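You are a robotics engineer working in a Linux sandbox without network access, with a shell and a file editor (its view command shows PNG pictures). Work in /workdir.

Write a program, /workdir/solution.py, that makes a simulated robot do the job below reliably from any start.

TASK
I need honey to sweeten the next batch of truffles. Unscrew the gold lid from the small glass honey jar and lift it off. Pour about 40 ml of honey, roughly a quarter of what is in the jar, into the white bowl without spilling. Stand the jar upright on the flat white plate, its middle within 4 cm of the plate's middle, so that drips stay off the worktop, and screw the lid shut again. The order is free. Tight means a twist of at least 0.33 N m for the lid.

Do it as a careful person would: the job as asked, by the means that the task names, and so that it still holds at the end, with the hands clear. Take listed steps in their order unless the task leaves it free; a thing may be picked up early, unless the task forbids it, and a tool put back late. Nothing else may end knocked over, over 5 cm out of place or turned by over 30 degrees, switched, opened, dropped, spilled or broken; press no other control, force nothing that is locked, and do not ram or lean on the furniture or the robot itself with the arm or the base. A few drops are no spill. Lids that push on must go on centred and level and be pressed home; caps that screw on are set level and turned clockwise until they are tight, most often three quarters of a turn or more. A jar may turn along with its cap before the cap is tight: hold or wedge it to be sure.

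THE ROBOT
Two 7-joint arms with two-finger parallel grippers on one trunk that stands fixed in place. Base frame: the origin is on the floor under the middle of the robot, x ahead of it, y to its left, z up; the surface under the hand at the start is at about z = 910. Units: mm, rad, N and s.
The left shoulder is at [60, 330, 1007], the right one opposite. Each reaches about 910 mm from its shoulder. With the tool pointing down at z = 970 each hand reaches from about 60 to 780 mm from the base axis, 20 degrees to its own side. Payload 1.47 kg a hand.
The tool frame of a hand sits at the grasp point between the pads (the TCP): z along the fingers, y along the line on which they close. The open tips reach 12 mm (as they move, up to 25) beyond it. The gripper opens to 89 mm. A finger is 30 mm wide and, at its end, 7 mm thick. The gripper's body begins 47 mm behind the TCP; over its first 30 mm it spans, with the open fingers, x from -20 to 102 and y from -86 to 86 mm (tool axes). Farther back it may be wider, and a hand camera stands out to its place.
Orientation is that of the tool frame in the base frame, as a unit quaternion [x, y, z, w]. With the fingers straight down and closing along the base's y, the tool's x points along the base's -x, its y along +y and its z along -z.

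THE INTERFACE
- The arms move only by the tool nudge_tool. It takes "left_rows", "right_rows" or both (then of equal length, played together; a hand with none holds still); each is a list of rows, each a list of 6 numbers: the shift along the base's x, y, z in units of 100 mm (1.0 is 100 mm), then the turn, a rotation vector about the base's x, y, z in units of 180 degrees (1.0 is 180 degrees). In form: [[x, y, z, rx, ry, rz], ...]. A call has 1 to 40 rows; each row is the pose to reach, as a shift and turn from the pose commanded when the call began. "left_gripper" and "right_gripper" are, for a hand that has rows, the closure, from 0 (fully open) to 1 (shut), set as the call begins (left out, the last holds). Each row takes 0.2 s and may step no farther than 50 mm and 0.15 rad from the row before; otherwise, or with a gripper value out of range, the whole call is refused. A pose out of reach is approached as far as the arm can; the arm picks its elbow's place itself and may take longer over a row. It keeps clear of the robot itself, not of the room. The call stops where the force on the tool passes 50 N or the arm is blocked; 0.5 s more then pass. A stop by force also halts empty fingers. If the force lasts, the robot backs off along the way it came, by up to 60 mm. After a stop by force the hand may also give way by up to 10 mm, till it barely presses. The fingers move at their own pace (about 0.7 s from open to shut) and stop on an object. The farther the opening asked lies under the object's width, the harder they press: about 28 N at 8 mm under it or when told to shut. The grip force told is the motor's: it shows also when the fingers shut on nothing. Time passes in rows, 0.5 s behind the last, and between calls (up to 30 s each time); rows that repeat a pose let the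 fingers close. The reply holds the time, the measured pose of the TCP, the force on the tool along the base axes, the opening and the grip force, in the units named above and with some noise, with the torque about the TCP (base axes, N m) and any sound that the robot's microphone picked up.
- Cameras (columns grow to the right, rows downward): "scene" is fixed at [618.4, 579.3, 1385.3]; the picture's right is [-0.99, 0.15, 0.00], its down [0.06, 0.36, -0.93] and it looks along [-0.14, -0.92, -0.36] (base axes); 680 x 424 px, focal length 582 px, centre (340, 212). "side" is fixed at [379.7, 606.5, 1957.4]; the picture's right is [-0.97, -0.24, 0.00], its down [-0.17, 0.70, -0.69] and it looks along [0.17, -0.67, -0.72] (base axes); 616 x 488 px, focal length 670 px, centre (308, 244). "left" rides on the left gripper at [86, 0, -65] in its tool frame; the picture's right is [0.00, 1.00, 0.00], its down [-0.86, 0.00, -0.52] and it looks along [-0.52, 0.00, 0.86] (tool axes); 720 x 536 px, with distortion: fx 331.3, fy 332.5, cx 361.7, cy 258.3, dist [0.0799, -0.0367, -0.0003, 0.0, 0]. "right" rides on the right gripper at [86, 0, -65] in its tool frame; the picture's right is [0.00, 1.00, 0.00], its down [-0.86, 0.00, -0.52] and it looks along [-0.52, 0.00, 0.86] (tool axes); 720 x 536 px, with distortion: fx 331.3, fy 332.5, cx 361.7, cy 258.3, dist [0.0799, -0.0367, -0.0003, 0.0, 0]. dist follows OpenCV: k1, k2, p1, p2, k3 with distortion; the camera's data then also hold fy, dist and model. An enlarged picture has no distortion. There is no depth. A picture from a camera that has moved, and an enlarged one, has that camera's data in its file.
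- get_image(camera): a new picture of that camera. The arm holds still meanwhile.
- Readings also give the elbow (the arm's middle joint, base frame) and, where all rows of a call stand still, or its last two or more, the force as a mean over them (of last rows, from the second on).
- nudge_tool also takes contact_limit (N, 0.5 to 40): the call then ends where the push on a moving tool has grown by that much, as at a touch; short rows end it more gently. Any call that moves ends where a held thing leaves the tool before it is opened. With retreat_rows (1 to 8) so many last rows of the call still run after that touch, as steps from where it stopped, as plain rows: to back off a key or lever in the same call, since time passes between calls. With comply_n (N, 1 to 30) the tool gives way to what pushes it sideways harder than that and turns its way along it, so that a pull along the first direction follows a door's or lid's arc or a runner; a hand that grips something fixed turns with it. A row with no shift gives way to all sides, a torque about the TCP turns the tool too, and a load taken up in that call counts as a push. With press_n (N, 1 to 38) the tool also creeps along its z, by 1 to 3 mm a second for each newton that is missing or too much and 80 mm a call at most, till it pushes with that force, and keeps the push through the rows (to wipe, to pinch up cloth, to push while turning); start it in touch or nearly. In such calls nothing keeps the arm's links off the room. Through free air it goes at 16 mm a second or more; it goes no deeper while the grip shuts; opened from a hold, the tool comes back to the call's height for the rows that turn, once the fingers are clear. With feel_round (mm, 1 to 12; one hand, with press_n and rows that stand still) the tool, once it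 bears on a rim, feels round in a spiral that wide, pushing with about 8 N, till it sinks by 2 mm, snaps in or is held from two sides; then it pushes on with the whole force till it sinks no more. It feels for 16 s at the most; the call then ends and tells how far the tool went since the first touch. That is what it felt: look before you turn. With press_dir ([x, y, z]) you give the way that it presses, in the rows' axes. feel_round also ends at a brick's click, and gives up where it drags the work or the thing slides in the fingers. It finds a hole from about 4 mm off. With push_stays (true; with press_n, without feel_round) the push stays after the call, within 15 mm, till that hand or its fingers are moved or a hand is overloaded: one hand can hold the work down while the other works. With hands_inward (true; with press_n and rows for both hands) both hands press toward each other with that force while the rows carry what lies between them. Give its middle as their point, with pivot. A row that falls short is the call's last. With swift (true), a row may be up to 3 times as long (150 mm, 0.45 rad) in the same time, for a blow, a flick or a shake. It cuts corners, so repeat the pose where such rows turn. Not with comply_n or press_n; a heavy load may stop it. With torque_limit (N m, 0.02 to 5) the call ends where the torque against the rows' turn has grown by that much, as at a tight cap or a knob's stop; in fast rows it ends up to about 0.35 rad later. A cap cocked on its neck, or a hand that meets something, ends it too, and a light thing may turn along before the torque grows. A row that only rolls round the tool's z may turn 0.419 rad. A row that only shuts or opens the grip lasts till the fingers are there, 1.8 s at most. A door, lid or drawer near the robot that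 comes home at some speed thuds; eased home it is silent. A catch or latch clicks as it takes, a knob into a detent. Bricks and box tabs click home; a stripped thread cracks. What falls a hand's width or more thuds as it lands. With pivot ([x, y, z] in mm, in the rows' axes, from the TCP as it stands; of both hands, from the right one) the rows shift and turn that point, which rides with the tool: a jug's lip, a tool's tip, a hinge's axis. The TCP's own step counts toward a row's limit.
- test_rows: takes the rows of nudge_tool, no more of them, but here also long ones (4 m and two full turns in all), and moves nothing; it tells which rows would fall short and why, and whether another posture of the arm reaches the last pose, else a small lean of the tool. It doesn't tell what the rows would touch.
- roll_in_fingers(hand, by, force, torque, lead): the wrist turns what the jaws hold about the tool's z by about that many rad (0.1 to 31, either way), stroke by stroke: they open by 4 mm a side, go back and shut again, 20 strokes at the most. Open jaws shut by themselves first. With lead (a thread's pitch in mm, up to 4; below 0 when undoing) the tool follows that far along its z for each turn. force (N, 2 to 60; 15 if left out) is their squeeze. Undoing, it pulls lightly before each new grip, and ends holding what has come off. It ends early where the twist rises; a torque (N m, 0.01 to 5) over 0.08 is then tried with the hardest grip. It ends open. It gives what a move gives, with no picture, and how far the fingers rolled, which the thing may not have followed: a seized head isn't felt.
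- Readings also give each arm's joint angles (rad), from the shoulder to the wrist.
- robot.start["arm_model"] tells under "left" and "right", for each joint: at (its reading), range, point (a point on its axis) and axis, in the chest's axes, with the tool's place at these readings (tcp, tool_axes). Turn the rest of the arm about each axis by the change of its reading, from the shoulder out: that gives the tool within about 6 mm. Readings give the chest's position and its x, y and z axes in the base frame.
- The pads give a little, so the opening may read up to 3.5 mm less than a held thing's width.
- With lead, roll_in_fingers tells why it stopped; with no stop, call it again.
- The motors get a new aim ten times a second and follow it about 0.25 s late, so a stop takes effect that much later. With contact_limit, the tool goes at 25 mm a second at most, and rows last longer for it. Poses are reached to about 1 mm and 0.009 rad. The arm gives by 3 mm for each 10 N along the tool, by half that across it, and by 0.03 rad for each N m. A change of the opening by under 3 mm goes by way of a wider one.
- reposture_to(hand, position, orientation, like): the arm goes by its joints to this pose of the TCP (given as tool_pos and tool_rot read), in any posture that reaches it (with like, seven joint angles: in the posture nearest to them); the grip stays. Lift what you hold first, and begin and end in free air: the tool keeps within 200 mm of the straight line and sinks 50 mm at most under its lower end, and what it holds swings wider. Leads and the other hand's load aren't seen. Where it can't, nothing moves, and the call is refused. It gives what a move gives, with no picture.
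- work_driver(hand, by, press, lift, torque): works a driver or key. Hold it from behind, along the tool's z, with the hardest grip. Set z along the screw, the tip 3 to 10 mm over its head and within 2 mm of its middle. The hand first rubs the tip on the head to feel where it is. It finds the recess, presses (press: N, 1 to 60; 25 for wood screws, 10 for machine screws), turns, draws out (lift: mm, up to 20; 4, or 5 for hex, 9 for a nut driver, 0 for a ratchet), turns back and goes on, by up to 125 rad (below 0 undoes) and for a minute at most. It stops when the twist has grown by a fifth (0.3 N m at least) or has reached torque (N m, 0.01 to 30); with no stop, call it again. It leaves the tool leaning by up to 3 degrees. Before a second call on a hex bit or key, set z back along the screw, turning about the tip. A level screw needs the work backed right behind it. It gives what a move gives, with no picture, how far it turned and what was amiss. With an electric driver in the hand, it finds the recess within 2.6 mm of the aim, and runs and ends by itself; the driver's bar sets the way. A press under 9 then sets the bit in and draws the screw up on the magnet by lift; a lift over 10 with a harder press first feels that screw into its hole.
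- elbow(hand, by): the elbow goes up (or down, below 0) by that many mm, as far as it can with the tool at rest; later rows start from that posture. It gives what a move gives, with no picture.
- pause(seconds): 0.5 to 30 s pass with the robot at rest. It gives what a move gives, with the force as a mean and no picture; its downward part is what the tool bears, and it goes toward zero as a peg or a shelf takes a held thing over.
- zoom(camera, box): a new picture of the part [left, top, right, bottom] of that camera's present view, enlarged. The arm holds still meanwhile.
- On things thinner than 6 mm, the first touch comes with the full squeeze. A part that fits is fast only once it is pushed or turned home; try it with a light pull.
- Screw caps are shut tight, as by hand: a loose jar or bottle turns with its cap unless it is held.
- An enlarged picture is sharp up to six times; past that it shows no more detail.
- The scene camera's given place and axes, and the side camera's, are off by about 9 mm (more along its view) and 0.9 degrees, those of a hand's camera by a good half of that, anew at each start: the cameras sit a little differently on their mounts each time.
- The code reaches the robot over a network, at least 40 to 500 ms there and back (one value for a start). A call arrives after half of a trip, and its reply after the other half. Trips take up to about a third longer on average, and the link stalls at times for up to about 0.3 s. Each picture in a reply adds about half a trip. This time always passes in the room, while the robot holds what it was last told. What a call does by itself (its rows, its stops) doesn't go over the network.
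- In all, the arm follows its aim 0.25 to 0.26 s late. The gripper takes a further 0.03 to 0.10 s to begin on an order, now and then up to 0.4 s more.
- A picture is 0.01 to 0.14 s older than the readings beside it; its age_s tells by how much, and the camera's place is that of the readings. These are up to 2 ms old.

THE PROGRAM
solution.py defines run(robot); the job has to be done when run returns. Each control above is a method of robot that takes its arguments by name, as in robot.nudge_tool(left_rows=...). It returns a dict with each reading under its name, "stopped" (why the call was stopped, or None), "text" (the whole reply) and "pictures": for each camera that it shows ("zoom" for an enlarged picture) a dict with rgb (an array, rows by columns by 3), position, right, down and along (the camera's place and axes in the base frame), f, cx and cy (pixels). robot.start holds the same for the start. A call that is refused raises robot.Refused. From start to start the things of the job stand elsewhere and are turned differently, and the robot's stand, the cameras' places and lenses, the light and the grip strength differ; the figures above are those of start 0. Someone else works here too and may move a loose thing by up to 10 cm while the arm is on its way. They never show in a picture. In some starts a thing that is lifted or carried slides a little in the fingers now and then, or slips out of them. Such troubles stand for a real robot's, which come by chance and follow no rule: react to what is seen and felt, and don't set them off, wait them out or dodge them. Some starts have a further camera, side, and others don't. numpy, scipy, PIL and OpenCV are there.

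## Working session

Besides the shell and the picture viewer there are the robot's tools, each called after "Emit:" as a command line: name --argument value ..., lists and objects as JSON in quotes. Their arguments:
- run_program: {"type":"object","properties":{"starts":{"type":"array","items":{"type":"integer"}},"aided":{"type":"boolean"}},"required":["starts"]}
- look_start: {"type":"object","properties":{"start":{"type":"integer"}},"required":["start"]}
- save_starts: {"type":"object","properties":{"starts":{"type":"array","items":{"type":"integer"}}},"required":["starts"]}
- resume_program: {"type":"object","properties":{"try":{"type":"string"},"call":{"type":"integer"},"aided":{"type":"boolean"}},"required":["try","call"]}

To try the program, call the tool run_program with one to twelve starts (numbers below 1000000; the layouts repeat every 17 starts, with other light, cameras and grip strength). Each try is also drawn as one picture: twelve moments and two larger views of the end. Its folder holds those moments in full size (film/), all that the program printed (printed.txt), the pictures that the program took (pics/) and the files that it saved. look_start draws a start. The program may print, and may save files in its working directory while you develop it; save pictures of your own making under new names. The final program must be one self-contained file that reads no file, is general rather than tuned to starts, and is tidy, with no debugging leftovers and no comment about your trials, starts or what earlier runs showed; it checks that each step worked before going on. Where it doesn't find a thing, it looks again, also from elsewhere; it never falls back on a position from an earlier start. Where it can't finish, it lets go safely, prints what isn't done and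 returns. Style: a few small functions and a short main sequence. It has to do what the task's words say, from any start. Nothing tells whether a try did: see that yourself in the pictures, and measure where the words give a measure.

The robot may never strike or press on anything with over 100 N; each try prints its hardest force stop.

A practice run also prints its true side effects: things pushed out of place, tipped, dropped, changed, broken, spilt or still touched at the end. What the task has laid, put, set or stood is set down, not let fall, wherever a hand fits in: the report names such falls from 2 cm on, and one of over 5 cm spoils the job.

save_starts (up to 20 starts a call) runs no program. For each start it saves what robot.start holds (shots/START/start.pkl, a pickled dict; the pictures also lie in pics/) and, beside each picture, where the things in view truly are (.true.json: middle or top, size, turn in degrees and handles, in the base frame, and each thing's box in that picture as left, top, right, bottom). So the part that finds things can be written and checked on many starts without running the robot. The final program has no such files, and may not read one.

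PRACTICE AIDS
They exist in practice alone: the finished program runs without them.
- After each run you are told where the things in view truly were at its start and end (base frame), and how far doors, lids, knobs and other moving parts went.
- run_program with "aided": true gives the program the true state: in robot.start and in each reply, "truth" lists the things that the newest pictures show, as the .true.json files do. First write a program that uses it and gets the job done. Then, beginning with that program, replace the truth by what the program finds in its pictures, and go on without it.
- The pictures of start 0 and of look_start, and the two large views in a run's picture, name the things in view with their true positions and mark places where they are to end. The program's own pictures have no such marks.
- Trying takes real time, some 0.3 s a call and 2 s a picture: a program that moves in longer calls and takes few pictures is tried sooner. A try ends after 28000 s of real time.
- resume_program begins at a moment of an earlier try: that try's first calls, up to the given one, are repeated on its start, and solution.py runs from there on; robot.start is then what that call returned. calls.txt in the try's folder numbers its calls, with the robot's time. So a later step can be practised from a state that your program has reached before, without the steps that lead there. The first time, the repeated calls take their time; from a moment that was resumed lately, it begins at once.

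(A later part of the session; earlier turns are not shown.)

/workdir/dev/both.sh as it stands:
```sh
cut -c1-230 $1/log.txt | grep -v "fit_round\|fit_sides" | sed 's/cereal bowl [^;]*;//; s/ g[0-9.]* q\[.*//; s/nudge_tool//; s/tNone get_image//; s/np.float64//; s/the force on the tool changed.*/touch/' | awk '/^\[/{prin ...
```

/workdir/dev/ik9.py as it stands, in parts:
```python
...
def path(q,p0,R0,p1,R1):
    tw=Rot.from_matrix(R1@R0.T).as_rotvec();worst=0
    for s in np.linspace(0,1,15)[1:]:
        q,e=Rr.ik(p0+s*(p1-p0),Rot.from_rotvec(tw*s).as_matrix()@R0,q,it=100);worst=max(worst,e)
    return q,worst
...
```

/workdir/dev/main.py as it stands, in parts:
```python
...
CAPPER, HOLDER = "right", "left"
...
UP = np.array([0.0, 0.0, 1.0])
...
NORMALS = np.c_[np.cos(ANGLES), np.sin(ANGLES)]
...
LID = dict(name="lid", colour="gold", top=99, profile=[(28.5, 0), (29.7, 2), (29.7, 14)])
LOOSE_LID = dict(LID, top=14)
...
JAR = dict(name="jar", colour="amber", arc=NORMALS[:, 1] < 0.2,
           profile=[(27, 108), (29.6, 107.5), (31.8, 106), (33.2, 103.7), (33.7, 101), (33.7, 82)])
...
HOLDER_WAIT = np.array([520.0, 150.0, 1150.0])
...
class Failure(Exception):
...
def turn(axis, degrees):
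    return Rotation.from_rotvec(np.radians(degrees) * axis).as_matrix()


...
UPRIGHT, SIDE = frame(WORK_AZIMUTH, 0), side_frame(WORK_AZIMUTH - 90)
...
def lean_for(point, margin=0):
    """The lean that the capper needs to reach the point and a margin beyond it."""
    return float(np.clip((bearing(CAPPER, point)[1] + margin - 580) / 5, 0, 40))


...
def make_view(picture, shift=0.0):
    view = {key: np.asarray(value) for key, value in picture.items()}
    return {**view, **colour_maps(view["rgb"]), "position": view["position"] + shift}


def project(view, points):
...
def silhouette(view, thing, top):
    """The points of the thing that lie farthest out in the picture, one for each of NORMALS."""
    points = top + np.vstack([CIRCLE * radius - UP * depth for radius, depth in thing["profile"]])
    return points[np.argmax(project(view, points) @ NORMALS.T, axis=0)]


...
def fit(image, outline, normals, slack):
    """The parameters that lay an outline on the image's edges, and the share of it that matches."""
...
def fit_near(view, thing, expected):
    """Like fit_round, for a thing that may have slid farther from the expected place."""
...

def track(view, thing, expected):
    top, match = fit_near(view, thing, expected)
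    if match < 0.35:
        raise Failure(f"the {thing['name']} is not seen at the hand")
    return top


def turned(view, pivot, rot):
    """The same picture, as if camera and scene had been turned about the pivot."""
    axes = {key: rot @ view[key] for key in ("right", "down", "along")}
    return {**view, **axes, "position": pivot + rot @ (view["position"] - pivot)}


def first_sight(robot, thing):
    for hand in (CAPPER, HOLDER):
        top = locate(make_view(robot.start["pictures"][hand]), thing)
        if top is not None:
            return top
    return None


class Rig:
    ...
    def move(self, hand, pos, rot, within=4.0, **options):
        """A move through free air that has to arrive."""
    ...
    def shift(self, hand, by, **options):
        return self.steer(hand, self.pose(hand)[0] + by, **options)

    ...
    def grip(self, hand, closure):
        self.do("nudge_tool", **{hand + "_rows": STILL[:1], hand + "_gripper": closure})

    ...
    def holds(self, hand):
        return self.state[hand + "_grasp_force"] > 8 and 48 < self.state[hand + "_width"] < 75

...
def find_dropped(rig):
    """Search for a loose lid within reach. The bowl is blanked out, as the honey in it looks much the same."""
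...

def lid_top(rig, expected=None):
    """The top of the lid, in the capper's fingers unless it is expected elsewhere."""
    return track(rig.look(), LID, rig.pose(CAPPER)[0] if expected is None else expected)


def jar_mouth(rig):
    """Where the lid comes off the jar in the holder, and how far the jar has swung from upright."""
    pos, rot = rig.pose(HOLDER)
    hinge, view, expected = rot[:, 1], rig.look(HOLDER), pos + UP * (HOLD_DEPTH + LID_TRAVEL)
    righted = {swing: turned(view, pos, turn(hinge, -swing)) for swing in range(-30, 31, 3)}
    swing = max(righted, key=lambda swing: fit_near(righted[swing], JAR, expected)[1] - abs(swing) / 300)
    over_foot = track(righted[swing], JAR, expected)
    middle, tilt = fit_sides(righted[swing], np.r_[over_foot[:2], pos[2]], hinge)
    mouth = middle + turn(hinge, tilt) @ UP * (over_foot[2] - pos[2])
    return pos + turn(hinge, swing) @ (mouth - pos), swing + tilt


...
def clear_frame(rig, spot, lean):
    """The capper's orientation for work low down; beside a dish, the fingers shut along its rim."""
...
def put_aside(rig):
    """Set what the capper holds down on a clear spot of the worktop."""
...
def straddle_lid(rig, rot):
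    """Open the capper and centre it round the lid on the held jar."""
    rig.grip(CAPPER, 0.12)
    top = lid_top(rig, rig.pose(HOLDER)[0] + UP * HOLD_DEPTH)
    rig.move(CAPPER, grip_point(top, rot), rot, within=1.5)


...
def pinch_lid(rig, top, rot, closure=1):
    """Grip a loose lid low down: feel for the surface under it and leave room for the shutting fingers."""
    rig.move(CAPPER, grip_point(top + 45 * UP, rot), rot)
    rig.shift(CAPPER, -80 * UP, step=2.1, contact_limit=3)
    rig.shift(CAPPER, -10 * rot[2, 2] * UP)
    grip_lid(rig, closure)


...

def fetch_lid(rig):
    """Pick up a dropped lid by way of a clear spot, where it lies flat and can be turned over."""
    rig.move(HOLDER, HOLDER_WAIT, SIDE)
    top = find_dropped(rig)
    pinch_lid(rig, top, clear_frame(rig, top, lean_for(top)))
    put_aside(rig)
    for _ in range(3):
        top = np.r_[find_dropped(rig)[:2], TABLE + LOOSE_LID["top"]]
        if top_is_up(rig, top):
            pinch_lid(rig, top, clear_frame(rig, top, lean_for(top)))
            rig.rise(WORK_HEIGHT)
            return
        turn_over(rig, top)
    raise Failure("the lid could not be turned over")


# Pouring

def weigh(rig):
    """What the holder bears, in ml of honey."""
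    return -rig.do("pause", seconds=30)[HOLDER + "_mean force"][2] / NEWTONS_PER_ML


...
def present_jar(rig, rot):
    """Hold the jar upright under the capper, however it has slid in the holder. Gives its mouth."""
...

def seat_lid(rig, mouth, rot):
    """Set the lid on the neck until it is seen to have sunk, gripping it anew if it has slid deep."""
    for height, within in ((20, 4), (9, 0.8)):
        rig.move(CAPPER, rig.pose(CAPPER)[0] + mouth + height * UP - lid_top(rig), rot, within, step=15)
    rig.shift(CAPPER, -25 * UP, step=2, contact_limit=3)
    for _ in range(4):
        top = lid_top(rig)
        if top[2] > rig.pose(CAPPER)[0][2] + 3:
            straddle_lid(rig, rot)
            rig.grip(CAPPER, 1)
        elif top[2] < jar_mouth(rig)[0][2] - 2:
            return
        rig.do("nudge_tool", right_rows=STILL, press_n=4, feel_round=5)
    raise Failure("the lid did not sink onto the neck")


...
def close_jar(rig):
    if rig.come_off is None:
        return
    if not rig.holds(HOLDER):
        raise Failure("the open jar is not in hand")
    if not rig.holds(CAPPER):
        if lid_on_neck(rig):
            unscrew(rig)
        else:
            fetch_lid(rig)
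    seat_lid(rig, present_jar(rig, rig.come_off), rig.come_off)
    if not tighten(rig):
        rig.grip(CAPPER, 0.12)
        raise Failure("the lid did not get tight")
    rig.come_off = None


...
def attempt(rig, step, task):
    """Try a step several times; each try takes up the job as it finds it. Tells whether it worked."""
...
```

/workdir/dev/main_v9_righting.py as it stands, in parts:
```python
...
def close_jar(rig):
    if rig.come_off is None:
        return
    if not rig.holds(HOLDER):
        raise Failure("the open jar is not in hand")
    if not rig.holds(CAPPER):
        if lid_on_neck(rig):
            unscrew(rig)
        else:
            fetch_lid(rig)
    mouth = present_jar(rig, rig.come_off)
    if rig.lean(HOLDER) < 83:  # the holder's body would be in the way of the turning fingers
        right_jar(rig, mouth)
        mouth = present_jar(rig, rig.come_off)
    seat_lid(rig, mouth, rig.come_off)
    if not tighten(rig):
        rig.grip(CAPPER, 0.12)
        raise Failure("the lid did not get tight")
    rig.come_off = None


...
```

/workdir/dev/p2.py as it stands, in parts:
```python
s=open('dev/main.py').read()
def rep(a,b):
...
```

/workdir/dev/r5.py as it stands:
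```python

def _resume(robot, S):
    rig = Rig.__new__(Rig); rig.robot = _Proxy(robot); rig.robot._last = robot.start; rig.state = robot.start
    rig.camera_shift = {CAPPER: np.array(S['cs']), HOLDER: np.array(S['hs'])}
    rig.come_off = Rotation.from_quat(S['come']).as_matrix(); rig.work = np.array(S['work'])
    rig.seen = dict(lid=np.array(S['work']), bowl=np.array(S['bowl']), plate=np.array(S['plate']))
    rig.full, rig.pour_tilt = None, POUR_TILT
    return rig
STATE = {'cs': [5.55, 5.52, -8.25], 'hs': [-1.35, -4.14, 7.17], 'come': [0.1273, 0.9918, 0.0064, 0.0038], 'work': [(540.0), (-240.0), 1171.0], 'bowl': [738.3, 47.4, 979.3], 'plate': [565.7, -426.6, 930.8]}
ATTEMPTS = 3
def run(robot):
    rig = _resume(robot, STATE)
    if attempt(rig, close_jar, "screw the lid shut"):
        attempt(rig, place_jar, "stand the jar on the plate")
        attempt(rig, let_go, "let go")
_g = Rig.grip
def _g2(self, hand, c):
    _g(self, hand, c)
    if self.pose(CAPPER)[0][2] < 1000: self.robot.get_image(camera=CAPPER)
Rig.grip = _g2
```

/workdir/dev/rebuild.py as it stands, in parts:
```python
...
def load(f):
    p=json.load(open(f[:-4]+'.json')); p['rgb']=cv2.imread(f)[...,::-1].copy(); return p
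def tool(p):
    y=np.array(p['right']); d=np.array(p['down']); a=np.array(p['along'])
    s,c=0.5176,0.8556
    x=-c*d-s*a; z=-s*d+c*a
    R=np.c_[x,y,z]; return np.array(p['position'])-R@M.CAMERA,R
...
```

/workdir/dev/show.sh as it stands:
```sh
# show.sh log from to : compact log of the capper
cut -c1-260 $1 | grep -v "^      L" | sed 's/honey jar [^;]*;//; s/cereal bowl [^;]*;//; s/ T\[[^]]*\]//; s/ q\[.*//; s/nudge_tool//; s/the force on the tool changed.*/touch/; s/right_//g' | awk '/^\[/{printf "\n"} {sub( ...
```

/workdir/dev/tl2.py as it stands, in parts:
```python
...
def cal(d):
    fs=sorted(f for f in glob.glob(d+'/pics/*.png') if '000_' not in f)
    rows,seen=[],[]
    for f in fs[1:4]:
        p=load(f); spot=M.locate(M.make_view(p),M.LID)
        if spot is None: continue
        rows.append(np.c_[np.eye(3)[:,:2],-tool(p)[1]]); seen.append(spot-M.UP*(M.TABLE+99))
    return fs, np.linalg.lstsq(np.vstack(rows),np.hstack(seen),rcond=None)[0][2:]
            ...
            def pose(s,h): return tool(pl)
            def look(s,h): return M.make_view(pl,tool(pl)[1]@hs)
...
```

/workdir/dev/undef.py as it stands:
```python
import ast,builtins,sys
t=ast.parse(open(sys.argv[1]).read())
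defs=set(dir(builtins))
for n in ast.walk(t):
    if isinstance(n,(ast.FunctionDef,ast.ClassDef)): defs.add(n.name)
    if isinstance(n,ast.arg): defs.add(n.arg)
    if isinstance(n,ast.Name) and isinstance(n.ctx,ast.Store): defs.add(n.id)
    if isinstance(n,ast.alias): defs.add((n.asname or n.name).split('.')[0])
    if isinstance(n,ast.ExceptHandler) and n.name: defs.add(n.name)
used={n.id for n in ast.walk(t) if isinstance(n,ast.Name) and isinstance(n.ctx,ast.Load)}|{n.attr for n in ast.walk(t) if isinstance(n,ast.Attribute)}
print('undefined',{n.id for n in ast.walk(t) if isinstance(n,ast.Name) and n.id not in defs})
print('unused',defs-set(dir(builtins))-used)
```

```bash
cd /workdir && python - <<'EOF'
s = open('dev/main.py').read()
def rep(a, b):
    global s
    assert s.count(a) == 1, (s.count(a), a)
    s = s.replace(a, b)

rep('''def track(view, thing, expected):
    top, match = fit_near(view, thing, expected)
    if match < 0.35:
        raise Failure(f"the {thing['name']} is not seen at the hand")
    return top


''', '')
rep('''def first_sight(robot, thing):
''', '''def fit_askew(view, top):
    """Refine the top of a lid that may be tilted, as if it were levelled about its rim. Also gives tilt and match."""
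    def outline(p):
        levelled = turned(view, top + p[:3] - LOOSE_LID["top"] * UP, turn(np.r_[p[3:], 0], 1))
        return project(levelled, silhouette(levelled, LID, top + p[:3]))

    params, match = fit(view["gold"], outline, NORMALS, (30, 30, 30, 30, 30))
    return top + params[:3], np.hypot(*params[3:]), match


def first_sight(robot, thing):
''')
rep('''def lid_top(rig, expected=None):
    """The top of the lid, in the capper's fingers unless it is expected elsewhere."""
    return track(rig.look(), LID, rig.pose(CAPPER)[0] if expected is None else expected)
''', '''def lid_top(rig, expected=None, askew=20):
    """The top of the lid, in the capper's fingers unless it is expected elsewhere. It may be so far askew."""
    view, expected = rig.look(), rig.pose(CAPPER)[0] if expected is None else expected
    top, tilt, match = fit_askew(view, fit_near(view, LID, expected)[0])
    if match < 0.4 or tilt > askew or np.abs(top - expected).max() > 36:
        raise Failure("the lid is not seen level at the hand")
    return top
''')
rep('''    over_foot = track(righted[swing], JAR, expected)
''', '''    over_foot, match = fit_near(righted[swing], JAR, expected)
    if match < 0.35:
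        raise Failure("the jar is not seen in the hand")
''')
open('dev/main.py', 'w').write(s)
EOF
cat > dev/tl3.py <<'EOF'
import sys; sys.path.insert(0,'dev')
import main as M, numpy as np, cv2, glob
from rebuild import load, tool
from tl2 import cal
from multiprocessing import Pool
def one(d):
    fs,cs=cal(d); out=[]
    for f in fs:
        if 'left' in f: continue
        p=load(f); pos,R=tool(p)
        if R[2,2]>-0.76: continue
        v=M.make_view(p,R@cs); best=None
        for e in (pos,pos+50*R[:,2]):
            top,m=M.fit_near(v,M.LID,e)
            if best is None or m>best[1]: best=top,m,e
        top,m,e=best
        t2,tilt,m2=M.fit_askew(v,top)
        out.append((f[5:],m,m2,tilt,np.linalg.norm(t2-top),np.abs(t2-e).max()))
    return out
if __name__=='__main__':
    with Pool(2) as P: A=sum(P.map(one, sys.argv[1:]),[])
    pos=[a for a in A if a[1]>=0.35]; neg=[a for a in A if a[1]<0.35]
    print(len(pos),len(neg))
    for k,n in ((2,'match'),(3,'tilt'),(4,'dev')): print(n,np.percentile([a[k] for a in pos],[0,1,5,50,95,99,100]).round(2))
    for a in pos:
        if a[2]<0.5 or a[3]>4 or a[4]>2.5: print('P',a[0],np.round(a[1:],2))
    for a in neg:
        if a[2]>0.3 and a[5]<36: print('N',a[0],np.round(a[1:],2))
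EOF
time python dev/tl3.py runs/046_* runs/047_* runs/030_* 2>&1 | tail -70
```

```text
tilt [ 0.   0.1  0.3  1.1  8.2 21.2 38.2]
dev [ 0.   0.   0.1  0.4  2.5 17.9 32.5]
P 046_start133/pics/013_right.png [ 0.5  0.6  8.6  5.1 27.1]
P 046_start134/pics/008_right.png [ 1.   1.   6.8  1.  23.3]
P 046_start134/pics/025_right.png [0.9 1.  8.1 1.1 9.8]
P 046_start134/pics/028_right.png [0.6 0.8 4.9 0.7 3.6]
P 046_start134/pics/034_right.png [0.6 0.6 4.2 0.4 4.4]
P 046_start134/pics/043_right.png [0.8 0.7 4.2 0.3 5.7]
P 046_start136/pics/013_right.png [ 0.8  0.7  8.7  2.7 25.9]
P 046_start137/pics/012_right.png [ 0.7  0.7  9.7  1.9 20.9]
P 046_start138/pics/008_right.png [ 0.7  0.8  4.1  0.8 18.6]
P 046_start138/pics/013_right.png [ 0.6  0.6  5.5  3.5 18.1]
P 046_start138/pics/055_right.png [ 0.4  0.7 18.7 15.8 43.8]
P 046_start138/pics/114_right.png [0.7 0.6 4.6 2.8 2.4]
P 046_start139/pics/013_right.png [ 0.8  0.7 14.3  2.3 28.1]
P 047_start142/pics/012_right.png [ 0.8  0.9  4.3  1.7 29.3]
P 047_start144/pics/097_right.png [0.5 0.7 3.6 2.9 7.6]
P 047_start144/pics/099_right.png [0.5 0.7 3.8 2.5 7.7]
P 047_start145/pics/025_right.png [0.8 0.8 8.3 0.8 6.4]
P 047_start145/pics/037_right.png [0.9 0.8 4.4 0.3 6.3]
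P 047_start146/pics/013_right.png [ 0.9  0.7 16.   4.3 20.9]
P 047_start146/pics/069_right.png [ 0.4  0.8 21.  22.4  3.7]
P 047_start147/pics/026_right.png [0.8 0.9 5.9 1.2 4. ]
P 047_start148/pics/013_right.png [ 0.8  0.7  9.6  2.9 22.3]
P 047_start150/pics/008_right.png [ 0.8  0.9  4.4  1.4 21.3]
P 047_start150/pics/012_right.png [ 0.6  0.7 14.2  6.7 25.5]
P 047_start150/pics/104_right.png [0.5 0.6 6.9 6.1 3.2]
P 047_start150/pics/111_right.png [ 0.5  0.7 11.9  7.5  9.8]
P 047_start150/pics/113_right.png [ 0.5  0.8 12.1  7.9  9.5]
P 047_start151/pics/008_right.png [ 0.8  0.9  4.3  0.7 28.1]
P 047_start151/pics/026_right.png [0.9 0.9 7.3 1.2 3.1]
P 047_start151/pics/035_right.png [0.7 0.8 4.5 0.3 5.3]
P 030_start102/pics/013_right.png [ 0.8  0.7  9.1  3.  29.8]
P 030_start103/pics/056_right.png [ 0.4  0.6 32.6 23.7 33.4]
P 030_start104/pics/008_right.png [ 0.8  0.8  4.3  1.3 23.1]
P 030_start104/pics/013_right.png [ 0.7  0.6  5.2  1.4 18.5]
P 030_start104/pics/052_right.png [ 0.4  0.4 12.7 15.3 12.2]
P 030_start106/pics/057_right.png [ 0.5  0.8 25.5 21.6 44. ]
P 030_start107/pics/013_right.png [ 0.6  0.7 19.4  6.9 33.5]
P 030_start107/pics/052_right.png [ 0.4  0.5 28.6 15.1 11.2]
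P 030_start111/pics/026_right.png [ 0.7  0.8 13.9  2.3  6.8]
P 030_start111/pics/053_right.png [ 0.4  0.6 19.7 17.8  3.1]
P 030_start114/pics/012_right.png [ 0.6  0.7  8.6  5.6 29.4]
P 030_start114/pics/051_right.png [ 0.4  0.6 38.2 32.5  9. ]
P 030_start115/pics/026_right.png [ 0.8  0.6 20.   6.   8.7]
P 030_start117/pics/008_right.png [ 0.9  0.9  4.5  0.7 29.9]
P 030_start117/pics/025_right.png [0.9 1.  9.6 1.7 6.1]
P 030_start118/pics/057_right.png [ 0.4  0.7 38.2 28.9  6.5]
N 046_start132/pics/053_right.png [ 0.3  0.6 23.4 18.   5.9]
N 046_start133/pics/053_right.png [ 0.3  0.4 19.8  3.8 24.4]
N 046_start134/pics/055_right.png [ 0.3  0.7 18.9 22.1  2.5]
N 046_start135/pics/053_right.png [ 0.3  0.6 35.5 24.3  7.6]
N 046_start136/pics/053_right.png [ 0.3  0.5 36.4 20.4  9.6]
N 046_start137/pics/051_right.png [ 0.3  0.3  2.   1.  23.8]
N 046_start139/pics/052_right.png [ 0.3  0.3  8.9  1.7 25.7]
N 047_start141/pics/052_right.png [ 0.3  0.5 30.2 24.6  6.7]
N 047_start142/pics/053_right.png [ 0.2  0.3  4.8  1.  27.5]
N 047_start143/pics/055_right.png [ 0.3  0.9 26.4 29.6  6.6]
N 047_start144/pics/053_right.png [ 0.3  0.6 35.7 26.3  6.6]
N 047_start147/pics/055_right.png [ 0.3  0.6 28.9 21.1  6.2]
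N 047_start148/pics/057_right.png [ 0.3  0.4  8.4  1.5 27.3]
N 047_start149/pics/054_right.png [ 0.3  0.6 23.6 19.3  6.8]
N 047_start150/pics/120_right.png [ 0.3  0.9  9.5 16.6  6. ]
N 047_start150/pics/124_right.png [ 0.2  0.8  9.4 15.1  6. ]
N 047_start150/pics/128_right.png [ 0.2  0.9  8.8 14.4  6. ]
N 047_start150/pics/133_right.png [ 0.3  0.8  9.6 17.6  6. ]
N 047_start151/pics/054_right.png [ 0.3  0.7 18.7 13.3  4.7]
N 047_start152/pics/054_right.png [ 0.3  0.6 35.8 28.5 34.7]
N 030_start102/pics/053_right.png [ 0.3  0.4 24.2  5.7 18.1]
N 030_start116/pics/052_right.png [ 0.3  0.4  2.8  2.7 27.4]
real	2m15.899s
user	3m55.654s
sys	0m8.930s
```

```bash
cd /workdir && cp dev/main.py dev/main_askew.py && cp dev/main_v9.py dev/main.py && python - <<'EOF'
s = open('dev/main.py').read()
def rep(a, b):
    global s
    assert s.count(a) == 1, (s.count(a), a)
    s = s.replace(a, b)

rep('''def fetch_lid(rig):
    """Pick up a dropped lid by way of a clear spot, where it lies flat and can be turned over."""
    rig.move(HOLDER, HOLDER_WAIT, SIDE)
    top = find_dropped(rig)
    pinch_lid(rig, top, clear_frame(rig, top, lean_for(top)))
    put_aside(rig)
''', '''def retake_lid(rig):
    """Lay the lid on a clear spot, where it lies flat and can be turned over, and take it up squarely."""
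    put_aside(rig)
''')
rep('''    raise Failure("the lid could not be turned over")
''', '''    raise Failure("the lid could not be turned over")


def fetch_lid(rig):
    rig.move(HOLDER, HOLDER_WAIT, SIDE)
    top = find_dropped(rig)
    pinch_lid(rig, top, clear_frame(rig, top, lean_for(top)))
    retake_lid(rig)
''')
rep('''def seat_lid(rig, mouth, rot):
    """Set the lid on the neck until it is seen to have sunk, gripping it anew if it has slid deep."""
    for height, within in ((20, 4), (9, 0.8)):
        rig.move(CAPPER, rig.pose(CAPPER)[0] + mouth + height * UP - lid_top(rig), rot, within, step=15)
    rig.shift(CAPPER, -25 * UP, step=2, contact_limit=3)
    for _ in range(4):
        top = lid_top(rig)
        if top[2] > rig.pose(CAPPER)[0][2] + 3:
            straddle_lid(rig, rot)
            rig.grip(CAPPER, 1)
        elif top[2] < jar_mouth(rig)[0][2] - 2:
            return
''', '''def seat_lid(rig, mouth):
    """Set the lid on the neck until it is seen to have sunk, and grip it anew there if it has slid deep."""
    for height, within in ((20, 4), (9, 0.8)):
        rig.move(CAPPER, rig.pose(CAPPER)[0] + mouth + height * UP - lid_top(rig), rig.come_off, within, step=15)
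    rig.shift(CAPPER, -25 * UP, step=2, contact_limit=3)
    for _ in range(4):
        top, hand, rim = lid_top(rig)[2], rig.pose(CAPPER)[0][2], jar_mouth(rig)[0][2]
        sunk, tips_on_jar = top < rim - 2, hand < rim - 10
        if top > hand + 3 and (sunk or tips_on_jar):
            straddle_lid(rig, rig.come_off)
            rig.grip(CAPPER, 1)
        elif sunk:
            return
''')
rep('''    seat_lid(rig, present_jar(rig, rig.come_off), rig.come_off)
''', '''    mouth = present_jar(rig, rig.come_off)
    try:
        seat_lid(rig, mouth)
    except Failure:
        if rig.holds(CAPPER):
            retake_lid(rig)
        raise
''')
open('dev/main.py', 'w').write(s)
EOF
python dev/undef.py dev/main.py
cat > dev/r8.py <<'EOF'
STATE = {'cs': [7.53, -2.87, 0.15], 'hs': [-6.66, 0.84, 1.22], 'come': [0.1312, 0.9913, 0.0045, -0.0002], 'work': [540.0, -260.0, 1171.0], 'bowl': [578.6, -52.5, 978.6], 'plate': [539.7, -459.5, 930.6]}
def run(robot):
    rig = _resume(robot, STATE)
    attempt(rig, close_jar, "screw the lid shut")
    attempt(rig, place_jar, "stand the jar on the plate")
    attempt(rig, let_go, "let go")
EOF
(cat dev/main.py dev/dbg.py; sed -n 1,8p dev/r5.py; cat dev/r8.py) > solution.py
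```

```text
undefined set()
unused {'run', '__init__', '_'}
```

Emit:
resume_program --try "047_start150" --call 88 --aided true

```text
start 150: the program ran to its end; ended at 390 s after 77 calls; force stops 0; side effects: none; picture: runs/048_start150/film.png
truly, at the start (base frame, mm): honey jar middle [443.0, -270.0, 958.0], turned 35.0 degrees; cereal bowl middle [578.0, -52.0, 944.0], turned -15.0 degrees; side plate top [540.0, -458.0, 916.0], turned -90.0 degrees; lid middle [443.0, -270.0, 1002.0], turned 35.0 degrees; food processor dial middle [148.0, -529.0, 981.0], turned to 0.0 degrees (shut 0.0, open 60.0); drive spindle middle [148.0, -694.0, 1077.0], turned to -0.0 degrees (shut 0.0, open 360.0)
truly, at the end (base frame, mm): honey jar middle [541.0, -447.0, 964.0], turned -5.0 degrees; cereal bowl middle [578.0, -52.0, 944.0], turned -15.0 degrees; side plate top [540.0, -458.0, 916.0], turned -90.0 degrees; lid middle [541.0, -447.0, 1009.0], turned -145.0 degrees; small burner cap middle [615.0, 294.0, 938.0], turned -90.0 degrees; pan support middle [715.0, 302.0, 934.0], turned -90.0 degrees; side plate middle [540.0, -458.0, 920.0], turned -90.0 degrees; food processor dial middle [148.0, -529.0, 981.0], turned to 0.0 degrees (shut 0.0, open 60.0); orange middle [780.0, 419.0, 1007.0], turned 30.0 degrees; drive spindle middle [148.0, -694.0, 1077.0], turned to -0.0 degrees (shut 0.0, open 360.0)
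truly, parts that move: food processor dial turns from 0 (shut) to 60 (open) degrees: 0 at the start, 0 to 0 on the way, 0 at the end; drive spindle turns from 0 (shut) to 360 (open) degrees: -0 at the start, -0 to -0 on the way, -0 at the end; spark button slides from 0 (shut) to 3 (open) mm: -0 at the start, -0 to -0 on the way, -0 at the end; front right hob knob turns from 0 (shut) to 160 (open) degrees: 0 at the start, 0 to 0 on the way, 0 at the end; back right hob knob turns from 0 (shut) to 160 (open) degrees: 0 at the start, 0 to 0 on the way, 0 at the end; oven timer dial turns from 0 (shut) to 270 (open) degrees: 0 at the start, 0 to 0 on the way, 0 at the end
[34] retry close_jar: the lid is not seen at the hand
```

```bash
cd /workdir && cp dev/main.py solution.py && bash dev/show.sh runs/048_start150/log.txt 3 77 | sed 's/# fit_round//g; s/# fit_sides [^#]*//g; s/tNone get_image//' | cut -c1-200 | head -80
```

```text
[3] t222.2  {'rows': 19} R p[539.3, -260.9, 1237.9] F[-0.5, -0.1, -0.4] w88.5 g0.1
[4] t223.0  {'left_rows': 1} R p[539.6, -261.0, 1237.9] F[-0.6, -1.0, -0.1] w88.5 g0.0
[5]  {'camera': 'left'}   lid [537.0, -259.0, 1171.0] tilt 12 yaw 12.0;  jar [ 537.5 -254.2 1182.5] match 0.68  jar [ 537.7 -255.  1182. ] match 0.63  jar [ 536.1 -248.5 1184.8] match 0.54  j
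[6]  {'camera': 'right'}   lid [537.0, -259.0, 1171.0] tilt 12 yaw 12.0;  lid [ 533.9 -259.8 1172.7] match 0.50 # lid_on_neck True
[7] t226.6  {'rows': 1, 'gripper': 0.12} R p[539.6, -261.0, 1237.8] F[-0.14, -0.09, 0.05] w77.9 g0.0
[8]  {'camera': 'right'}   lid [537.0, -259.0, 1171.0] tilt 12 yaw 12.0;  lid [ 534.  -259.7 1172.8] match 0.50
[9] t227.9  {'rows': 2} R p[531.6, -259.2, 1176.6] F[-0.1, 0.3, -0.1] w77.9 g0.1
[10] t228.7  {'rows': 1} R p[535.4, -260.6, 1175.4] F[-0.3, -0.2, 0.0] w77.9 g0.0
[11] t229.4  {'rows': 1} R p[535.0, -259.7, 1176.0] F[-0.2, 0.1, 0.0] w77.9 g0.1
[12] t237.8 roll_in_fingers {'hand': 'right', 'by': -12, 'force': 28, 'torque': 2, 'lead': -3} R p[541.7, -262.1, 1182.5] F[0.2, 0.0, -0.1] w59.9 g28.2 fingers rolled: -2.443 strokes: 2 stopped: it ha
[13] t238.8  {'rows': 2} R p[541.7, -261.1, 1237.6] F[0.6, 0.4, 0.5] w59.9 g28.1
[14] t239.6  {'left_rows': 1} R p[541.5, -261.1, 1238.0] F[0.4, 0.1, -0.4] w59.9 g27.5
[15]  {'camera': 'left'}   lid [539.0, -260.0, 1233.0] tilt 13 yaw 162.0;  jar [ 537.9 -254.7 1182.4] match 0.66  jar [ 537.8 -254.5 1182.3] match 0.51  jar [ 536.5 -248.7 1184.6] match 0.54 
[16]  {'camera': 'right'}   lid [539.0, -260.0, 1233.0] tilt 13 yaw 162.0;  lid [ 548.5 -266.1 1229.7] match 0.28 # seat_lid FAILURE the lid is not seen at the hand
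[17] t242.7  {'rows': 1} R p[541.3, -261.5, 1226.3] F[0.3, 1.1, -0.1] w59.9 g27.8
[18] t245.8  {'left_rows': 12} R p[540.9, -261.4, 1226.1] F[0.1, -0.6, 0.3] w59.9 g27.6 # clear_spot [ 460. -160. 1171.]
[19] t250.0  {'rows': 18} R p[458.1, -158.7, 1231.5] F[0.0, -0.5, 1.2] w59.9 g28.3
[20] t262.9  {'rows': 36, 'contact_limit': 4} R p[457.6, -158.4, 931.9] F[0.6, 0.1, 1.0] w59.9 g28.3 stopped in row 35 (right hand): touch
[21] t263.9  {'rows': 1, 'gripper': 0} R p[457.6, -158.4, 931.7] F[-0.07, -0.28, 0.23] w88.8 g0.0
[22] t265.1  {'rows': 3} R p[457.8, -159.2, 1008.4] F[-0.3, 0.6, 0.2] w88.8 g0.0
[23] t266.9  {'rows': 6} R p[406.2, -183.5, 1179.3] F[0.7, 0.9, 1.1] w88.8 g0.0
[24]  {'camera': 'right'}   lid [464.0, -161.0, 917.0] tilt 0 yaw 21.0;  lid [ 465.6 -161.   933.2] match 0.94  lid [ 465.6 -161.   933.5] match 0.96  lid [ 464.3 -163.6  899.1] match 0.47 # locate li
[25] t269.2  {'rows': 7, 'gripper': 1} R p[464.1, -161.0, 970.5] F[-0.2, 0.5, 0.2] w0.0 g22.6
[26] t272.4  {'rows': 15, 'contact_limit': 3} R p[465.9, -161.1, 948.3] F[0.0, -0.2, 1.1] w0.0 g22.1 stopped in row 13 (right hand): touch
[27] t273.2  {'rows': 1} R p[464.9, -162.8, 976.9] F[0.4, -0.4, -0.2] w0.0 g22.8
[28] t275.0  {'rows': 1, 'gripper': 0} R p[465.4, -162.6, 977.0] F[-0.13, 0.05, 0.12] w88.6 g0.1
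[29] t276.2  {'rows': 3} R p[465.3, -162.2, 1052.0] F[0.6, 0.0, 0.6] w88.6 g0.0 # top_is_up True
[30] t277.4  {'rows': 3} R p[464.9, -159.3, 973.9] F[-0.8, 0.2, -0.1] w88.6 g0.1
[31] t283.4  {'rows': 39, 'contact_limit': 3} R p[465.8, -159.9, 922.3] F[-1.1, 0.0, 1.3] w88.6 g0.2 stopped in row 27 (right hand): touch
[32] t284.2  {'rows': 1} R p[464.7, -159.9, 932.0] F[0.0, 0.0, 0.3] w88.6 g0.0
[33] t285.8  {'rows': 1, 'gripper': 1} R p[465.2, -159.4, 932.6] F[-0.08, -0.01, 0.18] w58.7 g27.6 # pinch_lid None
[34] t289.6  {'rows': 16} R p[465.6, -159.1, 1171.9] F[0.6, -0.1, -0.7] w58.7 g27.7 # STEP close_jar FAILED the lid is not seen at the hand
[35] t293.8  {'rows': 18} R p[540.3, -260.7, 1237.9] F[0.6, -0.5, 0.2] w58.7 g26.8
[36] t297.8  {'left_rows': 17} R p[540.1, -260.8, 1237.8] F[-0.5, -0.6, 0.3] w58.7 g27.4
[37]  {'camera': 'left'}   lid [542.0, -261.0, 1228.0] tilt 1 yaw 164.0;  jar [ 538.3 -254.4 1181.6] match 0.59  jar [ 538.7 -255.7 1181. ] match 0.61  jar [ 538.9 -256.5 1180.7] match 0.66  
[38]  {'camera': 'right'}   lid [542.0, -261.0, 1228.0] tilt 1 yaw 164.0;  lid [ 541.  -261.7 1234.9] match 0.74
[39] t301.5  {'rows': 3} R p[539.8, -256.9, 1203.4] F[-0.5, -1.0, 0.5] w58.7 g26.9
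[40]  {'camera': 'right'}   lid [541.0, -257.0, 1194.0] tilt 1 yaw 165.0;  lid [ 540.8 -257.6 1200.4] match 0.78
[41] t302.6  {'rows': 1} R p[536.8, -258.0, 1192.8] F[0.5, -0.5, 0.0] w58.7 g27.2
[42] t303.4  {'rows': 1} R p[539.6, -257.5, 1192.2] F[0.8, 0.4, -0.3] w58.7 g26.5
[43] t304.2  {'rows': 1} R p[538.2, -257.2, 1191.3] F[-0.1, -0.3, 0.7] w58.7 g27.3
[44] t305.0  {'rows': 1} R p[538.3, -257.4, 1192.7] F[-0.6, 0.6, -0.5] w58.7 g26.5
[45] t307.2  {'rows': 13, 'contact_limit': 3} R p[538.4, -257.5, 1182.3] F[-0.3, -0.4, 1.2] w58.7 g27.2 stopped in row 8 (right hand): touch
[46]  {'camera': 'right'}   lid [540.0, -258.0, 1173.0] tilt 1 yaw 165.0;  lid [ 539.4 -258.2 1179.6] match 0.78
[47]  {'camera': 'left'}   lid [540.0, -258.0, 1172.0] tilt 1 yaw 165.0;  jar [ 538.1 -253.3 1179.3] match 0.56  jar [ 538.3 -254.4 1178.7] match 0.66  jar [ 538.4 -255.  1178.4] match 0.66  
[48] t315.2  {'rows': 3, 'press_n': 4, 'feel_round': 5} R p[539.7, -258.3, 1173.2] F[-0.27, -0.41, 2.88] w58.7 g26.9 the right tool went since the first touch: [1.6, -0.7, -6.8] stopped in row 3 (righ
[49]  {'camera': 'right'}   lid [541.0, -259.0, 1163.0] tilt 0 yaw 164.0;  lid [ 540.6 -259.1 1169.9] match 0.86
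[50]  {'camera': 'left'}   lid [541.0, -259.0, 1163.0] tilt 0 yaw 164.0;  jar [ 537.3 -251.8 1177.4] match 0.49  jar [ 537.6 -253.1 1176.7] match 0.56  jar [ 537.8 -254.1 1176.2] match 0.51  
[51] t334.5 roll_in_fingers {'hand': 'right', 'by': 12, 'force': 28, 'torque': 0.6, 'lead': 3} R p[541.7, -258.8, 1169.8] F[0.28, -0.09, 0.45] w72.4 g0.1 fingers rolled: 4.59 strokes: 3 stopped: the t
[52] t335.4  {'rows': 1, 'gripper': 0.12} R p[540.7, -258.4, 1169.8] F[-0.05, -0.2, -0.32] w78.3 g0.1
[53]  {'camera': 'right'}   lid [541.0, -258.0, 1159.0] tilt 0 yaw -112.0;  lid [ 540.4 -258.6 1167. ] match 0.72
[54] t338.4  {'rows': 10} R p[540.4, -258.6, 1168.5] F[0.9, -0.9, 0.1] w78.3 g0.1
[55] t350.3 roll_in_fingers {'hand': 'right', 'by': 12, 'force': 28, 'torque': 0.6, 'lead': 3} R p[539.8, -258.5, 1170.1] F[0.31, 0.07, 0.14] w72.6 g0.0 fingers rolled: 0.035 strokes: 2 stopped: the t
[56] t351.8  {'rows': 1, 'gripper': 1} R p[539.9, -258.4, 1170.2] F[-0.23, 0.28, 0.1] w58.9 g28.3
[57] t353.5  {'rows': 9, 'contact_limit': 4} R p[540.6, -258.5, 1172.1] F[-0.3, -0.4, -1.5] w58.9 g27.9 stopped in row 6 (right hand): touch
[58] t354.3  {'rows': 1} R p[540.6, -258.5, 1171.6] F[-0.2, 0.6, 1.0] w58.9 g28.3 # grips_fast True # tighten True # STEP close_jar done
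[59] t355.3  {'rows': 1, 'gripper': 0.12} R p[540.6, -258.2, 1170.4] F[-0.03, -0.12, 0.17] w77.7 g0.1
[60]  {'camera': 'right'}   lid [542.0, -258.0, 1162.0] tilt 0 yaw -112.0;  lid [ 541.5 -257.8 1169.1] match 0.71
[61] t356.4  {'rows': 1} R p[540.7, -258.9, 1172.2] F[-0.1, -0.7, -1.4] w77.7 g0.1
[62] t358.1  {'rows': 1, 'gripper': 1} R p[540.6, -258.3, 1173.6] F[-0.08, 0.27, 0.37] w58.8 g27.6
[63] t359.2  {'left_rows': 1, 'left_gripper': 0} R p[540.8, -258.6, 1171.5] F[0.06, 0.06, 0.07] w58.8 g27.8
[64] t360.4  {'left_rows': 3} R p[540.8, -258.6, 1171.6] F[-1.0, -0.1, 0.1] w58.8 g27.6
[65] t363.8  {'left_rows': 10} R p[540.8, -258.6, 1171.6] F[-0.3, 0.1, 0.0] w58.8 g27.3
[66] t369.7  {'rows': 8, 'contact_limit': 8} R p[539.6, -259.0, 1057.7] F[-0.7, 0.7, 0.7] w58.8 g26.9
[67] t378.3  {'rows': 14, 'contact_limit': 4} R p[540.3, -458.4, 1057.9] F[0.0, -0.3, -0.1] w58.8 g27.3 # carry None
[68]  {'camera': 'right'}   lid [541.0, -459.0, 1045.0] tilt 1 yaw -143.0;  plate [ 539.7 -458.6  931.9] match 0.72
[69] t382.2  {'rows': 32, 'contact_limit': 4} R p[540.1, -458.3, 1021.6] F[-0.8, 0.8, 1.0] w58.8 g27.3 stopped in row 15 (right hand): touch
[70] t384.2  {'rows': 1, 'gripper': 0} R p[538.9, -459.1, 1020.6] F[0.09, -0.23, -0.31] w88.4 g0.0
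[71] t385.4  {'rows': 3} R p[536.2, -455.2, 1094.1] F[0.2, 0.2, 0.0] w88.4 g0.1
[72] t386.9  {'rows': 4} R p[456.8, -436.8, 1176.4] F[0.2, -0.3, -0.3] w88.7 g0.1
[73]  {'camera': 'right'}   lid [541.0, -447.0, 1009.0] tilt 0 yaw -145.0;  lid [ 541.4 -447.9 1010.2] match 0.93  lid [ 561.2 -447.4 1007.9] match 0.00  lid [ 542. -422. 1009.] match 0.00 # locate li
[74] t388.0  {'rows': 1} R p[456.2, -437.7, 1173.6] F[-0.3, -0.1, -0.1] w88.3 g0.0
[75]  {'camera': 'right'}   lid [541.0, -447.0, 1009.0] tilt 0 yaw -145.0;  plate [ 539.5 -459.1  930.7] match 1.00  plate [ 411.2 -407.6  929. ] match 0.08  plate [ 248.8 -398.1  930.4] match 0.12 # 
[76] t389.1  {'rows': 1, 'gripper': 0} R p[456.1, -437.6, 1173.5] F[0.03, -0.18, -0.06] w88.3 g0.1
[77] t390.4  {'rows': 3} R p[431.4, -430.8, 1242.9] F[-0.5, -0.2, 0.1] w88.9 g0.1 # STEP let_go done
```

```bash
cd /workdir && (cat dev/main.py dev/dbg.py; sed -n 1,8p dev/r5.py; cat dev/r8.py) > solution.py
```

```text
(no output)
```

Emit:
resume_program --try "047_start150" --call 76 --aided true

```text
start 150: the program ran to its end; ended at 321 s after 48 calls; force stops 0; side effects: none; picture: runs/049_start150/film.png
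truly, at the start (base frame, mm): honey jar middle [443.0, -270.0, 958.0], turned 35.0 degrees; cereal bowl middle [578.0, -52.0, 944.0], turned -15.0 degrees; side plate top [540.0, -458.0, 916.0], turned -90.0 degrees; lid middle [443.0, -270.0, 1002.0], turned 35.0 degrees; food processor dial middle [148.0, -529.0, 981.0], turned to 0.0 degrees (shut 0.0, open 60.0); drive spindle middle [148.0, -694.0, 1077.0], turned to -0.0 degrees (shut 0.0, open 360.0)
truly, at the end (base frame, mm): honey jar middle [540.0, -458.0, 964.0], turned -2.0 degrees; cereal bowl middle [578.0, -52.0, 944.0], turned -15.0 degrees; side plate top [540.0, -458.0, 916.0], turned -90.0 degrees; lid middle [540.0, -458.0, 1009.0], turned 61.0 degrees; small burner cap middle [615.0, 294.0, 938.0], turned -90.0 degrees; pan support middle [715.0, 302.0, 934.0], turned -90.0 degrees; side plate middle [540.0, -458.0, 920.0], turned -90.0 degrees; food processor dial middle [148.0, -529.0, 981.0], turned to 0.0 degrees (shut 0.0, open 60.0); orange middle [780.0, 419.0, 1007.0], turned 30.0 degrees; drive spindle middle [148.0, -694.0, 1077.0], turned to -0.0 degrees (shut 0.0, open 360.0)
truly, parts that move: food processor dial turns from 0 (shut) to 60 (open) degrees: 0 at the start, 0 to 0 on the way, 0 at the end; drive spindle turns from 0 (shut) to 360 (open) degrees: -0 at the start, -0 to -0 on the way, -0 at the end; spark button slides from 0 (shut) to 3 (open) mm: -0 at the start, -0 to -0 on the way, -0 at the end; front right hob knob turns from 0 (shut) to 160 (open) degrees: 0 at the start, 0 to 0 on the way, 0 at the end; back right hob knob turns from 0 (shut) to 160 (open) degrees: 0 at the start, 0 to 0 on the way, 0 at the end; oven timer dial turns from 0 (shut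) to 270 (open) degrees: 0 at the start, 0 to 0 on the way, 0 at the end
```

```bash
cd /workdir && cp dev/main.py solution.py && bash dev/show.sh runs/049_start150/log.txt 3 77 | sed 's/# fit_round//g; s/# fit_sides [^#]*//g; s/tNone get_image//' | cut -c1-170 | head -50
```

```text
[3]  {'camera': 'left'}   lid [541.0, -261.0, 1236.0] tilt 1 yaw 11.0;  jar [ 537.4 -255.1 1182.4] match 0.66  jar [ 536.3 -250.4 1184.7] match 0.49  jar [ 536.  -249.  1
[4]  {'camera': 'right'}   lid [541.0, -261.0, 1236.0] tilt 1 yaw 11.0;  lid [ 541.  -261.2 1242.2] match 0.57
[5] t209.2  {'rows': 3} R p[537.0, -258.0, 1198.4] F[-0.4, -0.2, 1.0] w58.1 g27.3
[6]  {'camera': 'right'}   lid [538.0, -258.0, 1195.0] tilt 2 yaw 11.0;  lid [ 537.9 -259.3 1201.5] match 0.53
[7] t210.5  {'rows': 1} R p[537.8, -258.9, 1185.7] F[0.6, -0.3, -0.9] w58.1 g27.3
[8] t211.3  {'rows': 1} R p[537.9, -258.4, 1187.5] F[0.4, -0.3, 0.4] w58.1 g27.1
[9] t213.5  {'rows': 13, 'contact_limit': 3} R p[538.8, -258.2, 1177.5] F[0.0, 0.2, 1.1] w58.1 g27.5 stopped in row 8 (right hand): touch
[10]  {'camera': 'right'}   lid [539.0, -258.0, 1174.0] tilt 2 yaw 11.0;  lid [ 539.6 -258.9 1180.9] match 0.53
[11]  {'camera': 'left'}   lid [539.0, -258.0, 1174.0] tilt 2 yaw 11.0;  jar [ 537.6 -253.8 1180.4] match 0.66  jar [ 536.3 -248.3 1182.8] match 0.44  jar [ 536.2 -248.4 
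[12] t223.2  {'rows': 3, 'press_n': 4, 'feel_round': 5} R p[540.3, -260.2, 1167.8] F[-0.17, -0.18, 2.87] w58.1 g27.6 the right tool went since the first touch: [1.7, -1.9
[13]  {'camera': 'right'}   lid [541.0, -260.0, 1164.0] tilt 1 yaw 11.0;  lid [ 540.2 -260.5 1170.8] match 0.69
[14]  {'camera': 'left'}   lid [541.0, -260.0, 1164.0] tilt 1 yaw 11.0;  jar [ 537.7 -253.6 1178.4] match 0.66  jar [ 538.3 -255.8 1177.4] match 0.63  jar [ 538.6 -257.1 
[15] t226.5  {'rows': 1, 'gripper': 0.12} R p[540.5, -260.1, 1166.5] F[0.01, -0.01, -0.02] w78.0 g0.1
[16]  {'camera': 'right'}   lid [541.0, -260.0, 1163.0] tilt 1 yaw 11.0;  lid [ 540.6 -260.6 1170. ] match 0.65
[17] t227.6  {'rows': 1} R p[540.3, -260.0, 1172.7] F[0.5, 0.4, -0.1] w78.0 g0.0
[18] t229.3  {'rows': 1, 'gripper': 1} R p[540.3, -260.2, 1172.8] F[-0.23, -0.23, 0.09] w58.1 g27.6
[19] t246.7  {'rows': 3, 'press_n': 4, 'feel_round': 5} R p[545.3, -257.5, 1171.7] F[-0.47, -0.29, 3.84] w58.1 g28.2 the right tool went since the first touch: [4.9, 2.7,
[20]  {'camera': 'right'}   lid [546.0, -258.0, 1162.0] tilt 1 yaw 10.0;  lid [ 545.5 -258.  1168.3] match 0.72
[21]  {'camera': 'left'}   lid [546.0, -258.0, 1162.0] tilt 1 yaw 10.0;  jar [ 542.3 -251.7 1176.5] match 0.66  jar [ 542.4 -252.  1176.2] match 0.63  jar [ 540.8 -246.3 
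[22] t265.8 roll_in_fingers {'hand': 'right', 'by': 12, 'force': 28, 'torque': 0.6, 'lead': 3} R p[541.1, -259.8, 1170.8] F[0.43, 0.19, -0.12] w72.8 g0.0 fingers rolled: 
[23] t266.6  {'rows': 1, 'gripper': 0.12} R p[540.3, -259.2, 1170.8] F[-0.04, -0.07, -0.4] w78.0 g0.0
[24]  {'camera': 'right'}   lid [541.0, -259.0, 1160.0] tilt 1 yaw 92.0;  lid [ 540.5 -259.8 1167.9] match 0.68
[25] t269.4  {'rows': 9} R p[541.0, -260.0, 1169.9] F[0.1, 0.0, 0.0] w78.0 g0.1
[26] t281.3 roll_in_fingers {'hand': 'right', 'by': 12, 'force': 28, 'torque': 0.6, 'lead': 3} R p[540.4, -259.3, 1170.7] F[0.07, -0.14, 0.25] w72.4 g0.0 fingers rolled: 
[27] t282.8  {'rows': 1, 'gripper': 1} R p[540.5, -259.3, 1170.8] F[-0.22, 0.01, 0.17] w58.5 g27.9
[28] t284.7  {'rows': 9, 'contact_limit': 4} R p[540.4, -259.2, 1172.2] F[-0.4, -0.6, -2.0] w58.5 g27.5 stopped in row 7 (right hand): touch
[29] t285.5  {'rows': 1} R p[540.4, -259.5, 1171.4] F[0.1, 0.5, -1.1] w58.5 g27.6 # grips_fast True # tighten True # STEP close_jar done
[30] t286.5  {'rows': 1, 'gripper': 0.12} R p[540.5, -259.5, 1171.4] F[-0.08, -0.06, 0.07] w78.4 g0.1
[31]  {'camera': 'right'}   lid [541.0, -259.0, 1162.0] tilt 1 yaw 91.0;  lid [ 540.4 -259.2 1169.4] match 0.81
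[32] t287.6  {'rows': 1} R p[539.9, -259.2, 1172.4] F[0.0, -0.6, 0.5] w78.4 g0.1
[33] t289.3  {'rows': 1, 'gripper': 1} R p[539.9, -259.4, 1172.9] F[0.17, -0.14, 0.16] w58.9 g27.9
[34] t290.2  {'left_rows': 1, 'left_gripper': 0} R p[540.1, -259.4, 1171.7] F[0.04, -0.24, 0.02] w58.9 g28.1
[35] t291.6  {'left_rows': 3} R p[540.1, -259.2, 1171.9] F[0.0, -0.4, 0.4] w58.9 g28.0
[36] t294.2  {'left_rows': 10} R p[539.8, -259.5, 1171.3] F[0.4, 0.5, 0.1] w58.9 g27.5
[37] t300.1  {'rows': 8, 'contact_limit': 8} R p[540.2, -260.2, 1057.2] F[-1.0, -0.4, -1.1] w58.9 g27.8
[38] t308.6  {'rows': 14, 'contact_limit': 4} R p[538.2, -458.5, 1058.5] F[0.7, 0.4, 0.6] w58.9 g27.9 # carry None
[39]  {'camera': 'right'}   lid [539.0, -459.0, 1047.0] tilt 1 yaw 60.0;  plate [ 539.7 -458.5  931.8] match 0.75
[40] t312.9  {'rows': 32, 'contact_limit': 4} R p[539.3, -458.2, 1020.3] F[0.0, 0.4, -0.2] w58.9 g27.0 stopped in row 17 (right hand): touch
[41] t314.8  {'rows': 1, 'gripper': 0} R p[538.3, -458.0, 1018.9] F[0.18, 0.09, -0.03] w88.3 g0.0
[42] t316.1  {'rows': 3} R p[533.6, -456.7, 1092.6] F[1.0, 1.5, -1.1] w88.3 g0.1
[43] t317.6  {'rows': 4} R p[454.7, -438.1, 1173.9] F[-0.5, -0.4, 0.7] w88.3 g0.1
[44]  {'camera': 'right'}   lid [540.0, -458.0, 1009.0] tilt 0 yaw 61.0;  lid [ 540.  -459.  1011.5] match 1.00  lid [ 542.7 -458.6  998. ] match 0.60  lid [ 521. -440. 1
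[45] t318.7  {'rows': 1} R p[456.6, -436.2, 1174.1] F[0.1, 0.4, -1.1] w88.3 g0.0
[46]  {'camera': 'right'}   lid [540.0, -458.0, 1009.0] tilt 0 yaw 61.0;  plate [ 539.5 -459.2  930.6] match 1.00  plate [ 412.1 -410.   928.9] match 0.08  plate [ 248.4 
[47] t319.9  {'rows': 1, 'gripper': 0} R p[456.6, -436.2, 1174.1] F[-0.11, -0.28, -0.01] w88.3 g0.1
[48] t321.0  {'rows': 3} R p[431.3, -428.5, 1245.2] F[-0.3, 0.0, -0.2] w88.3 g0.1 # STEP let_go done
```

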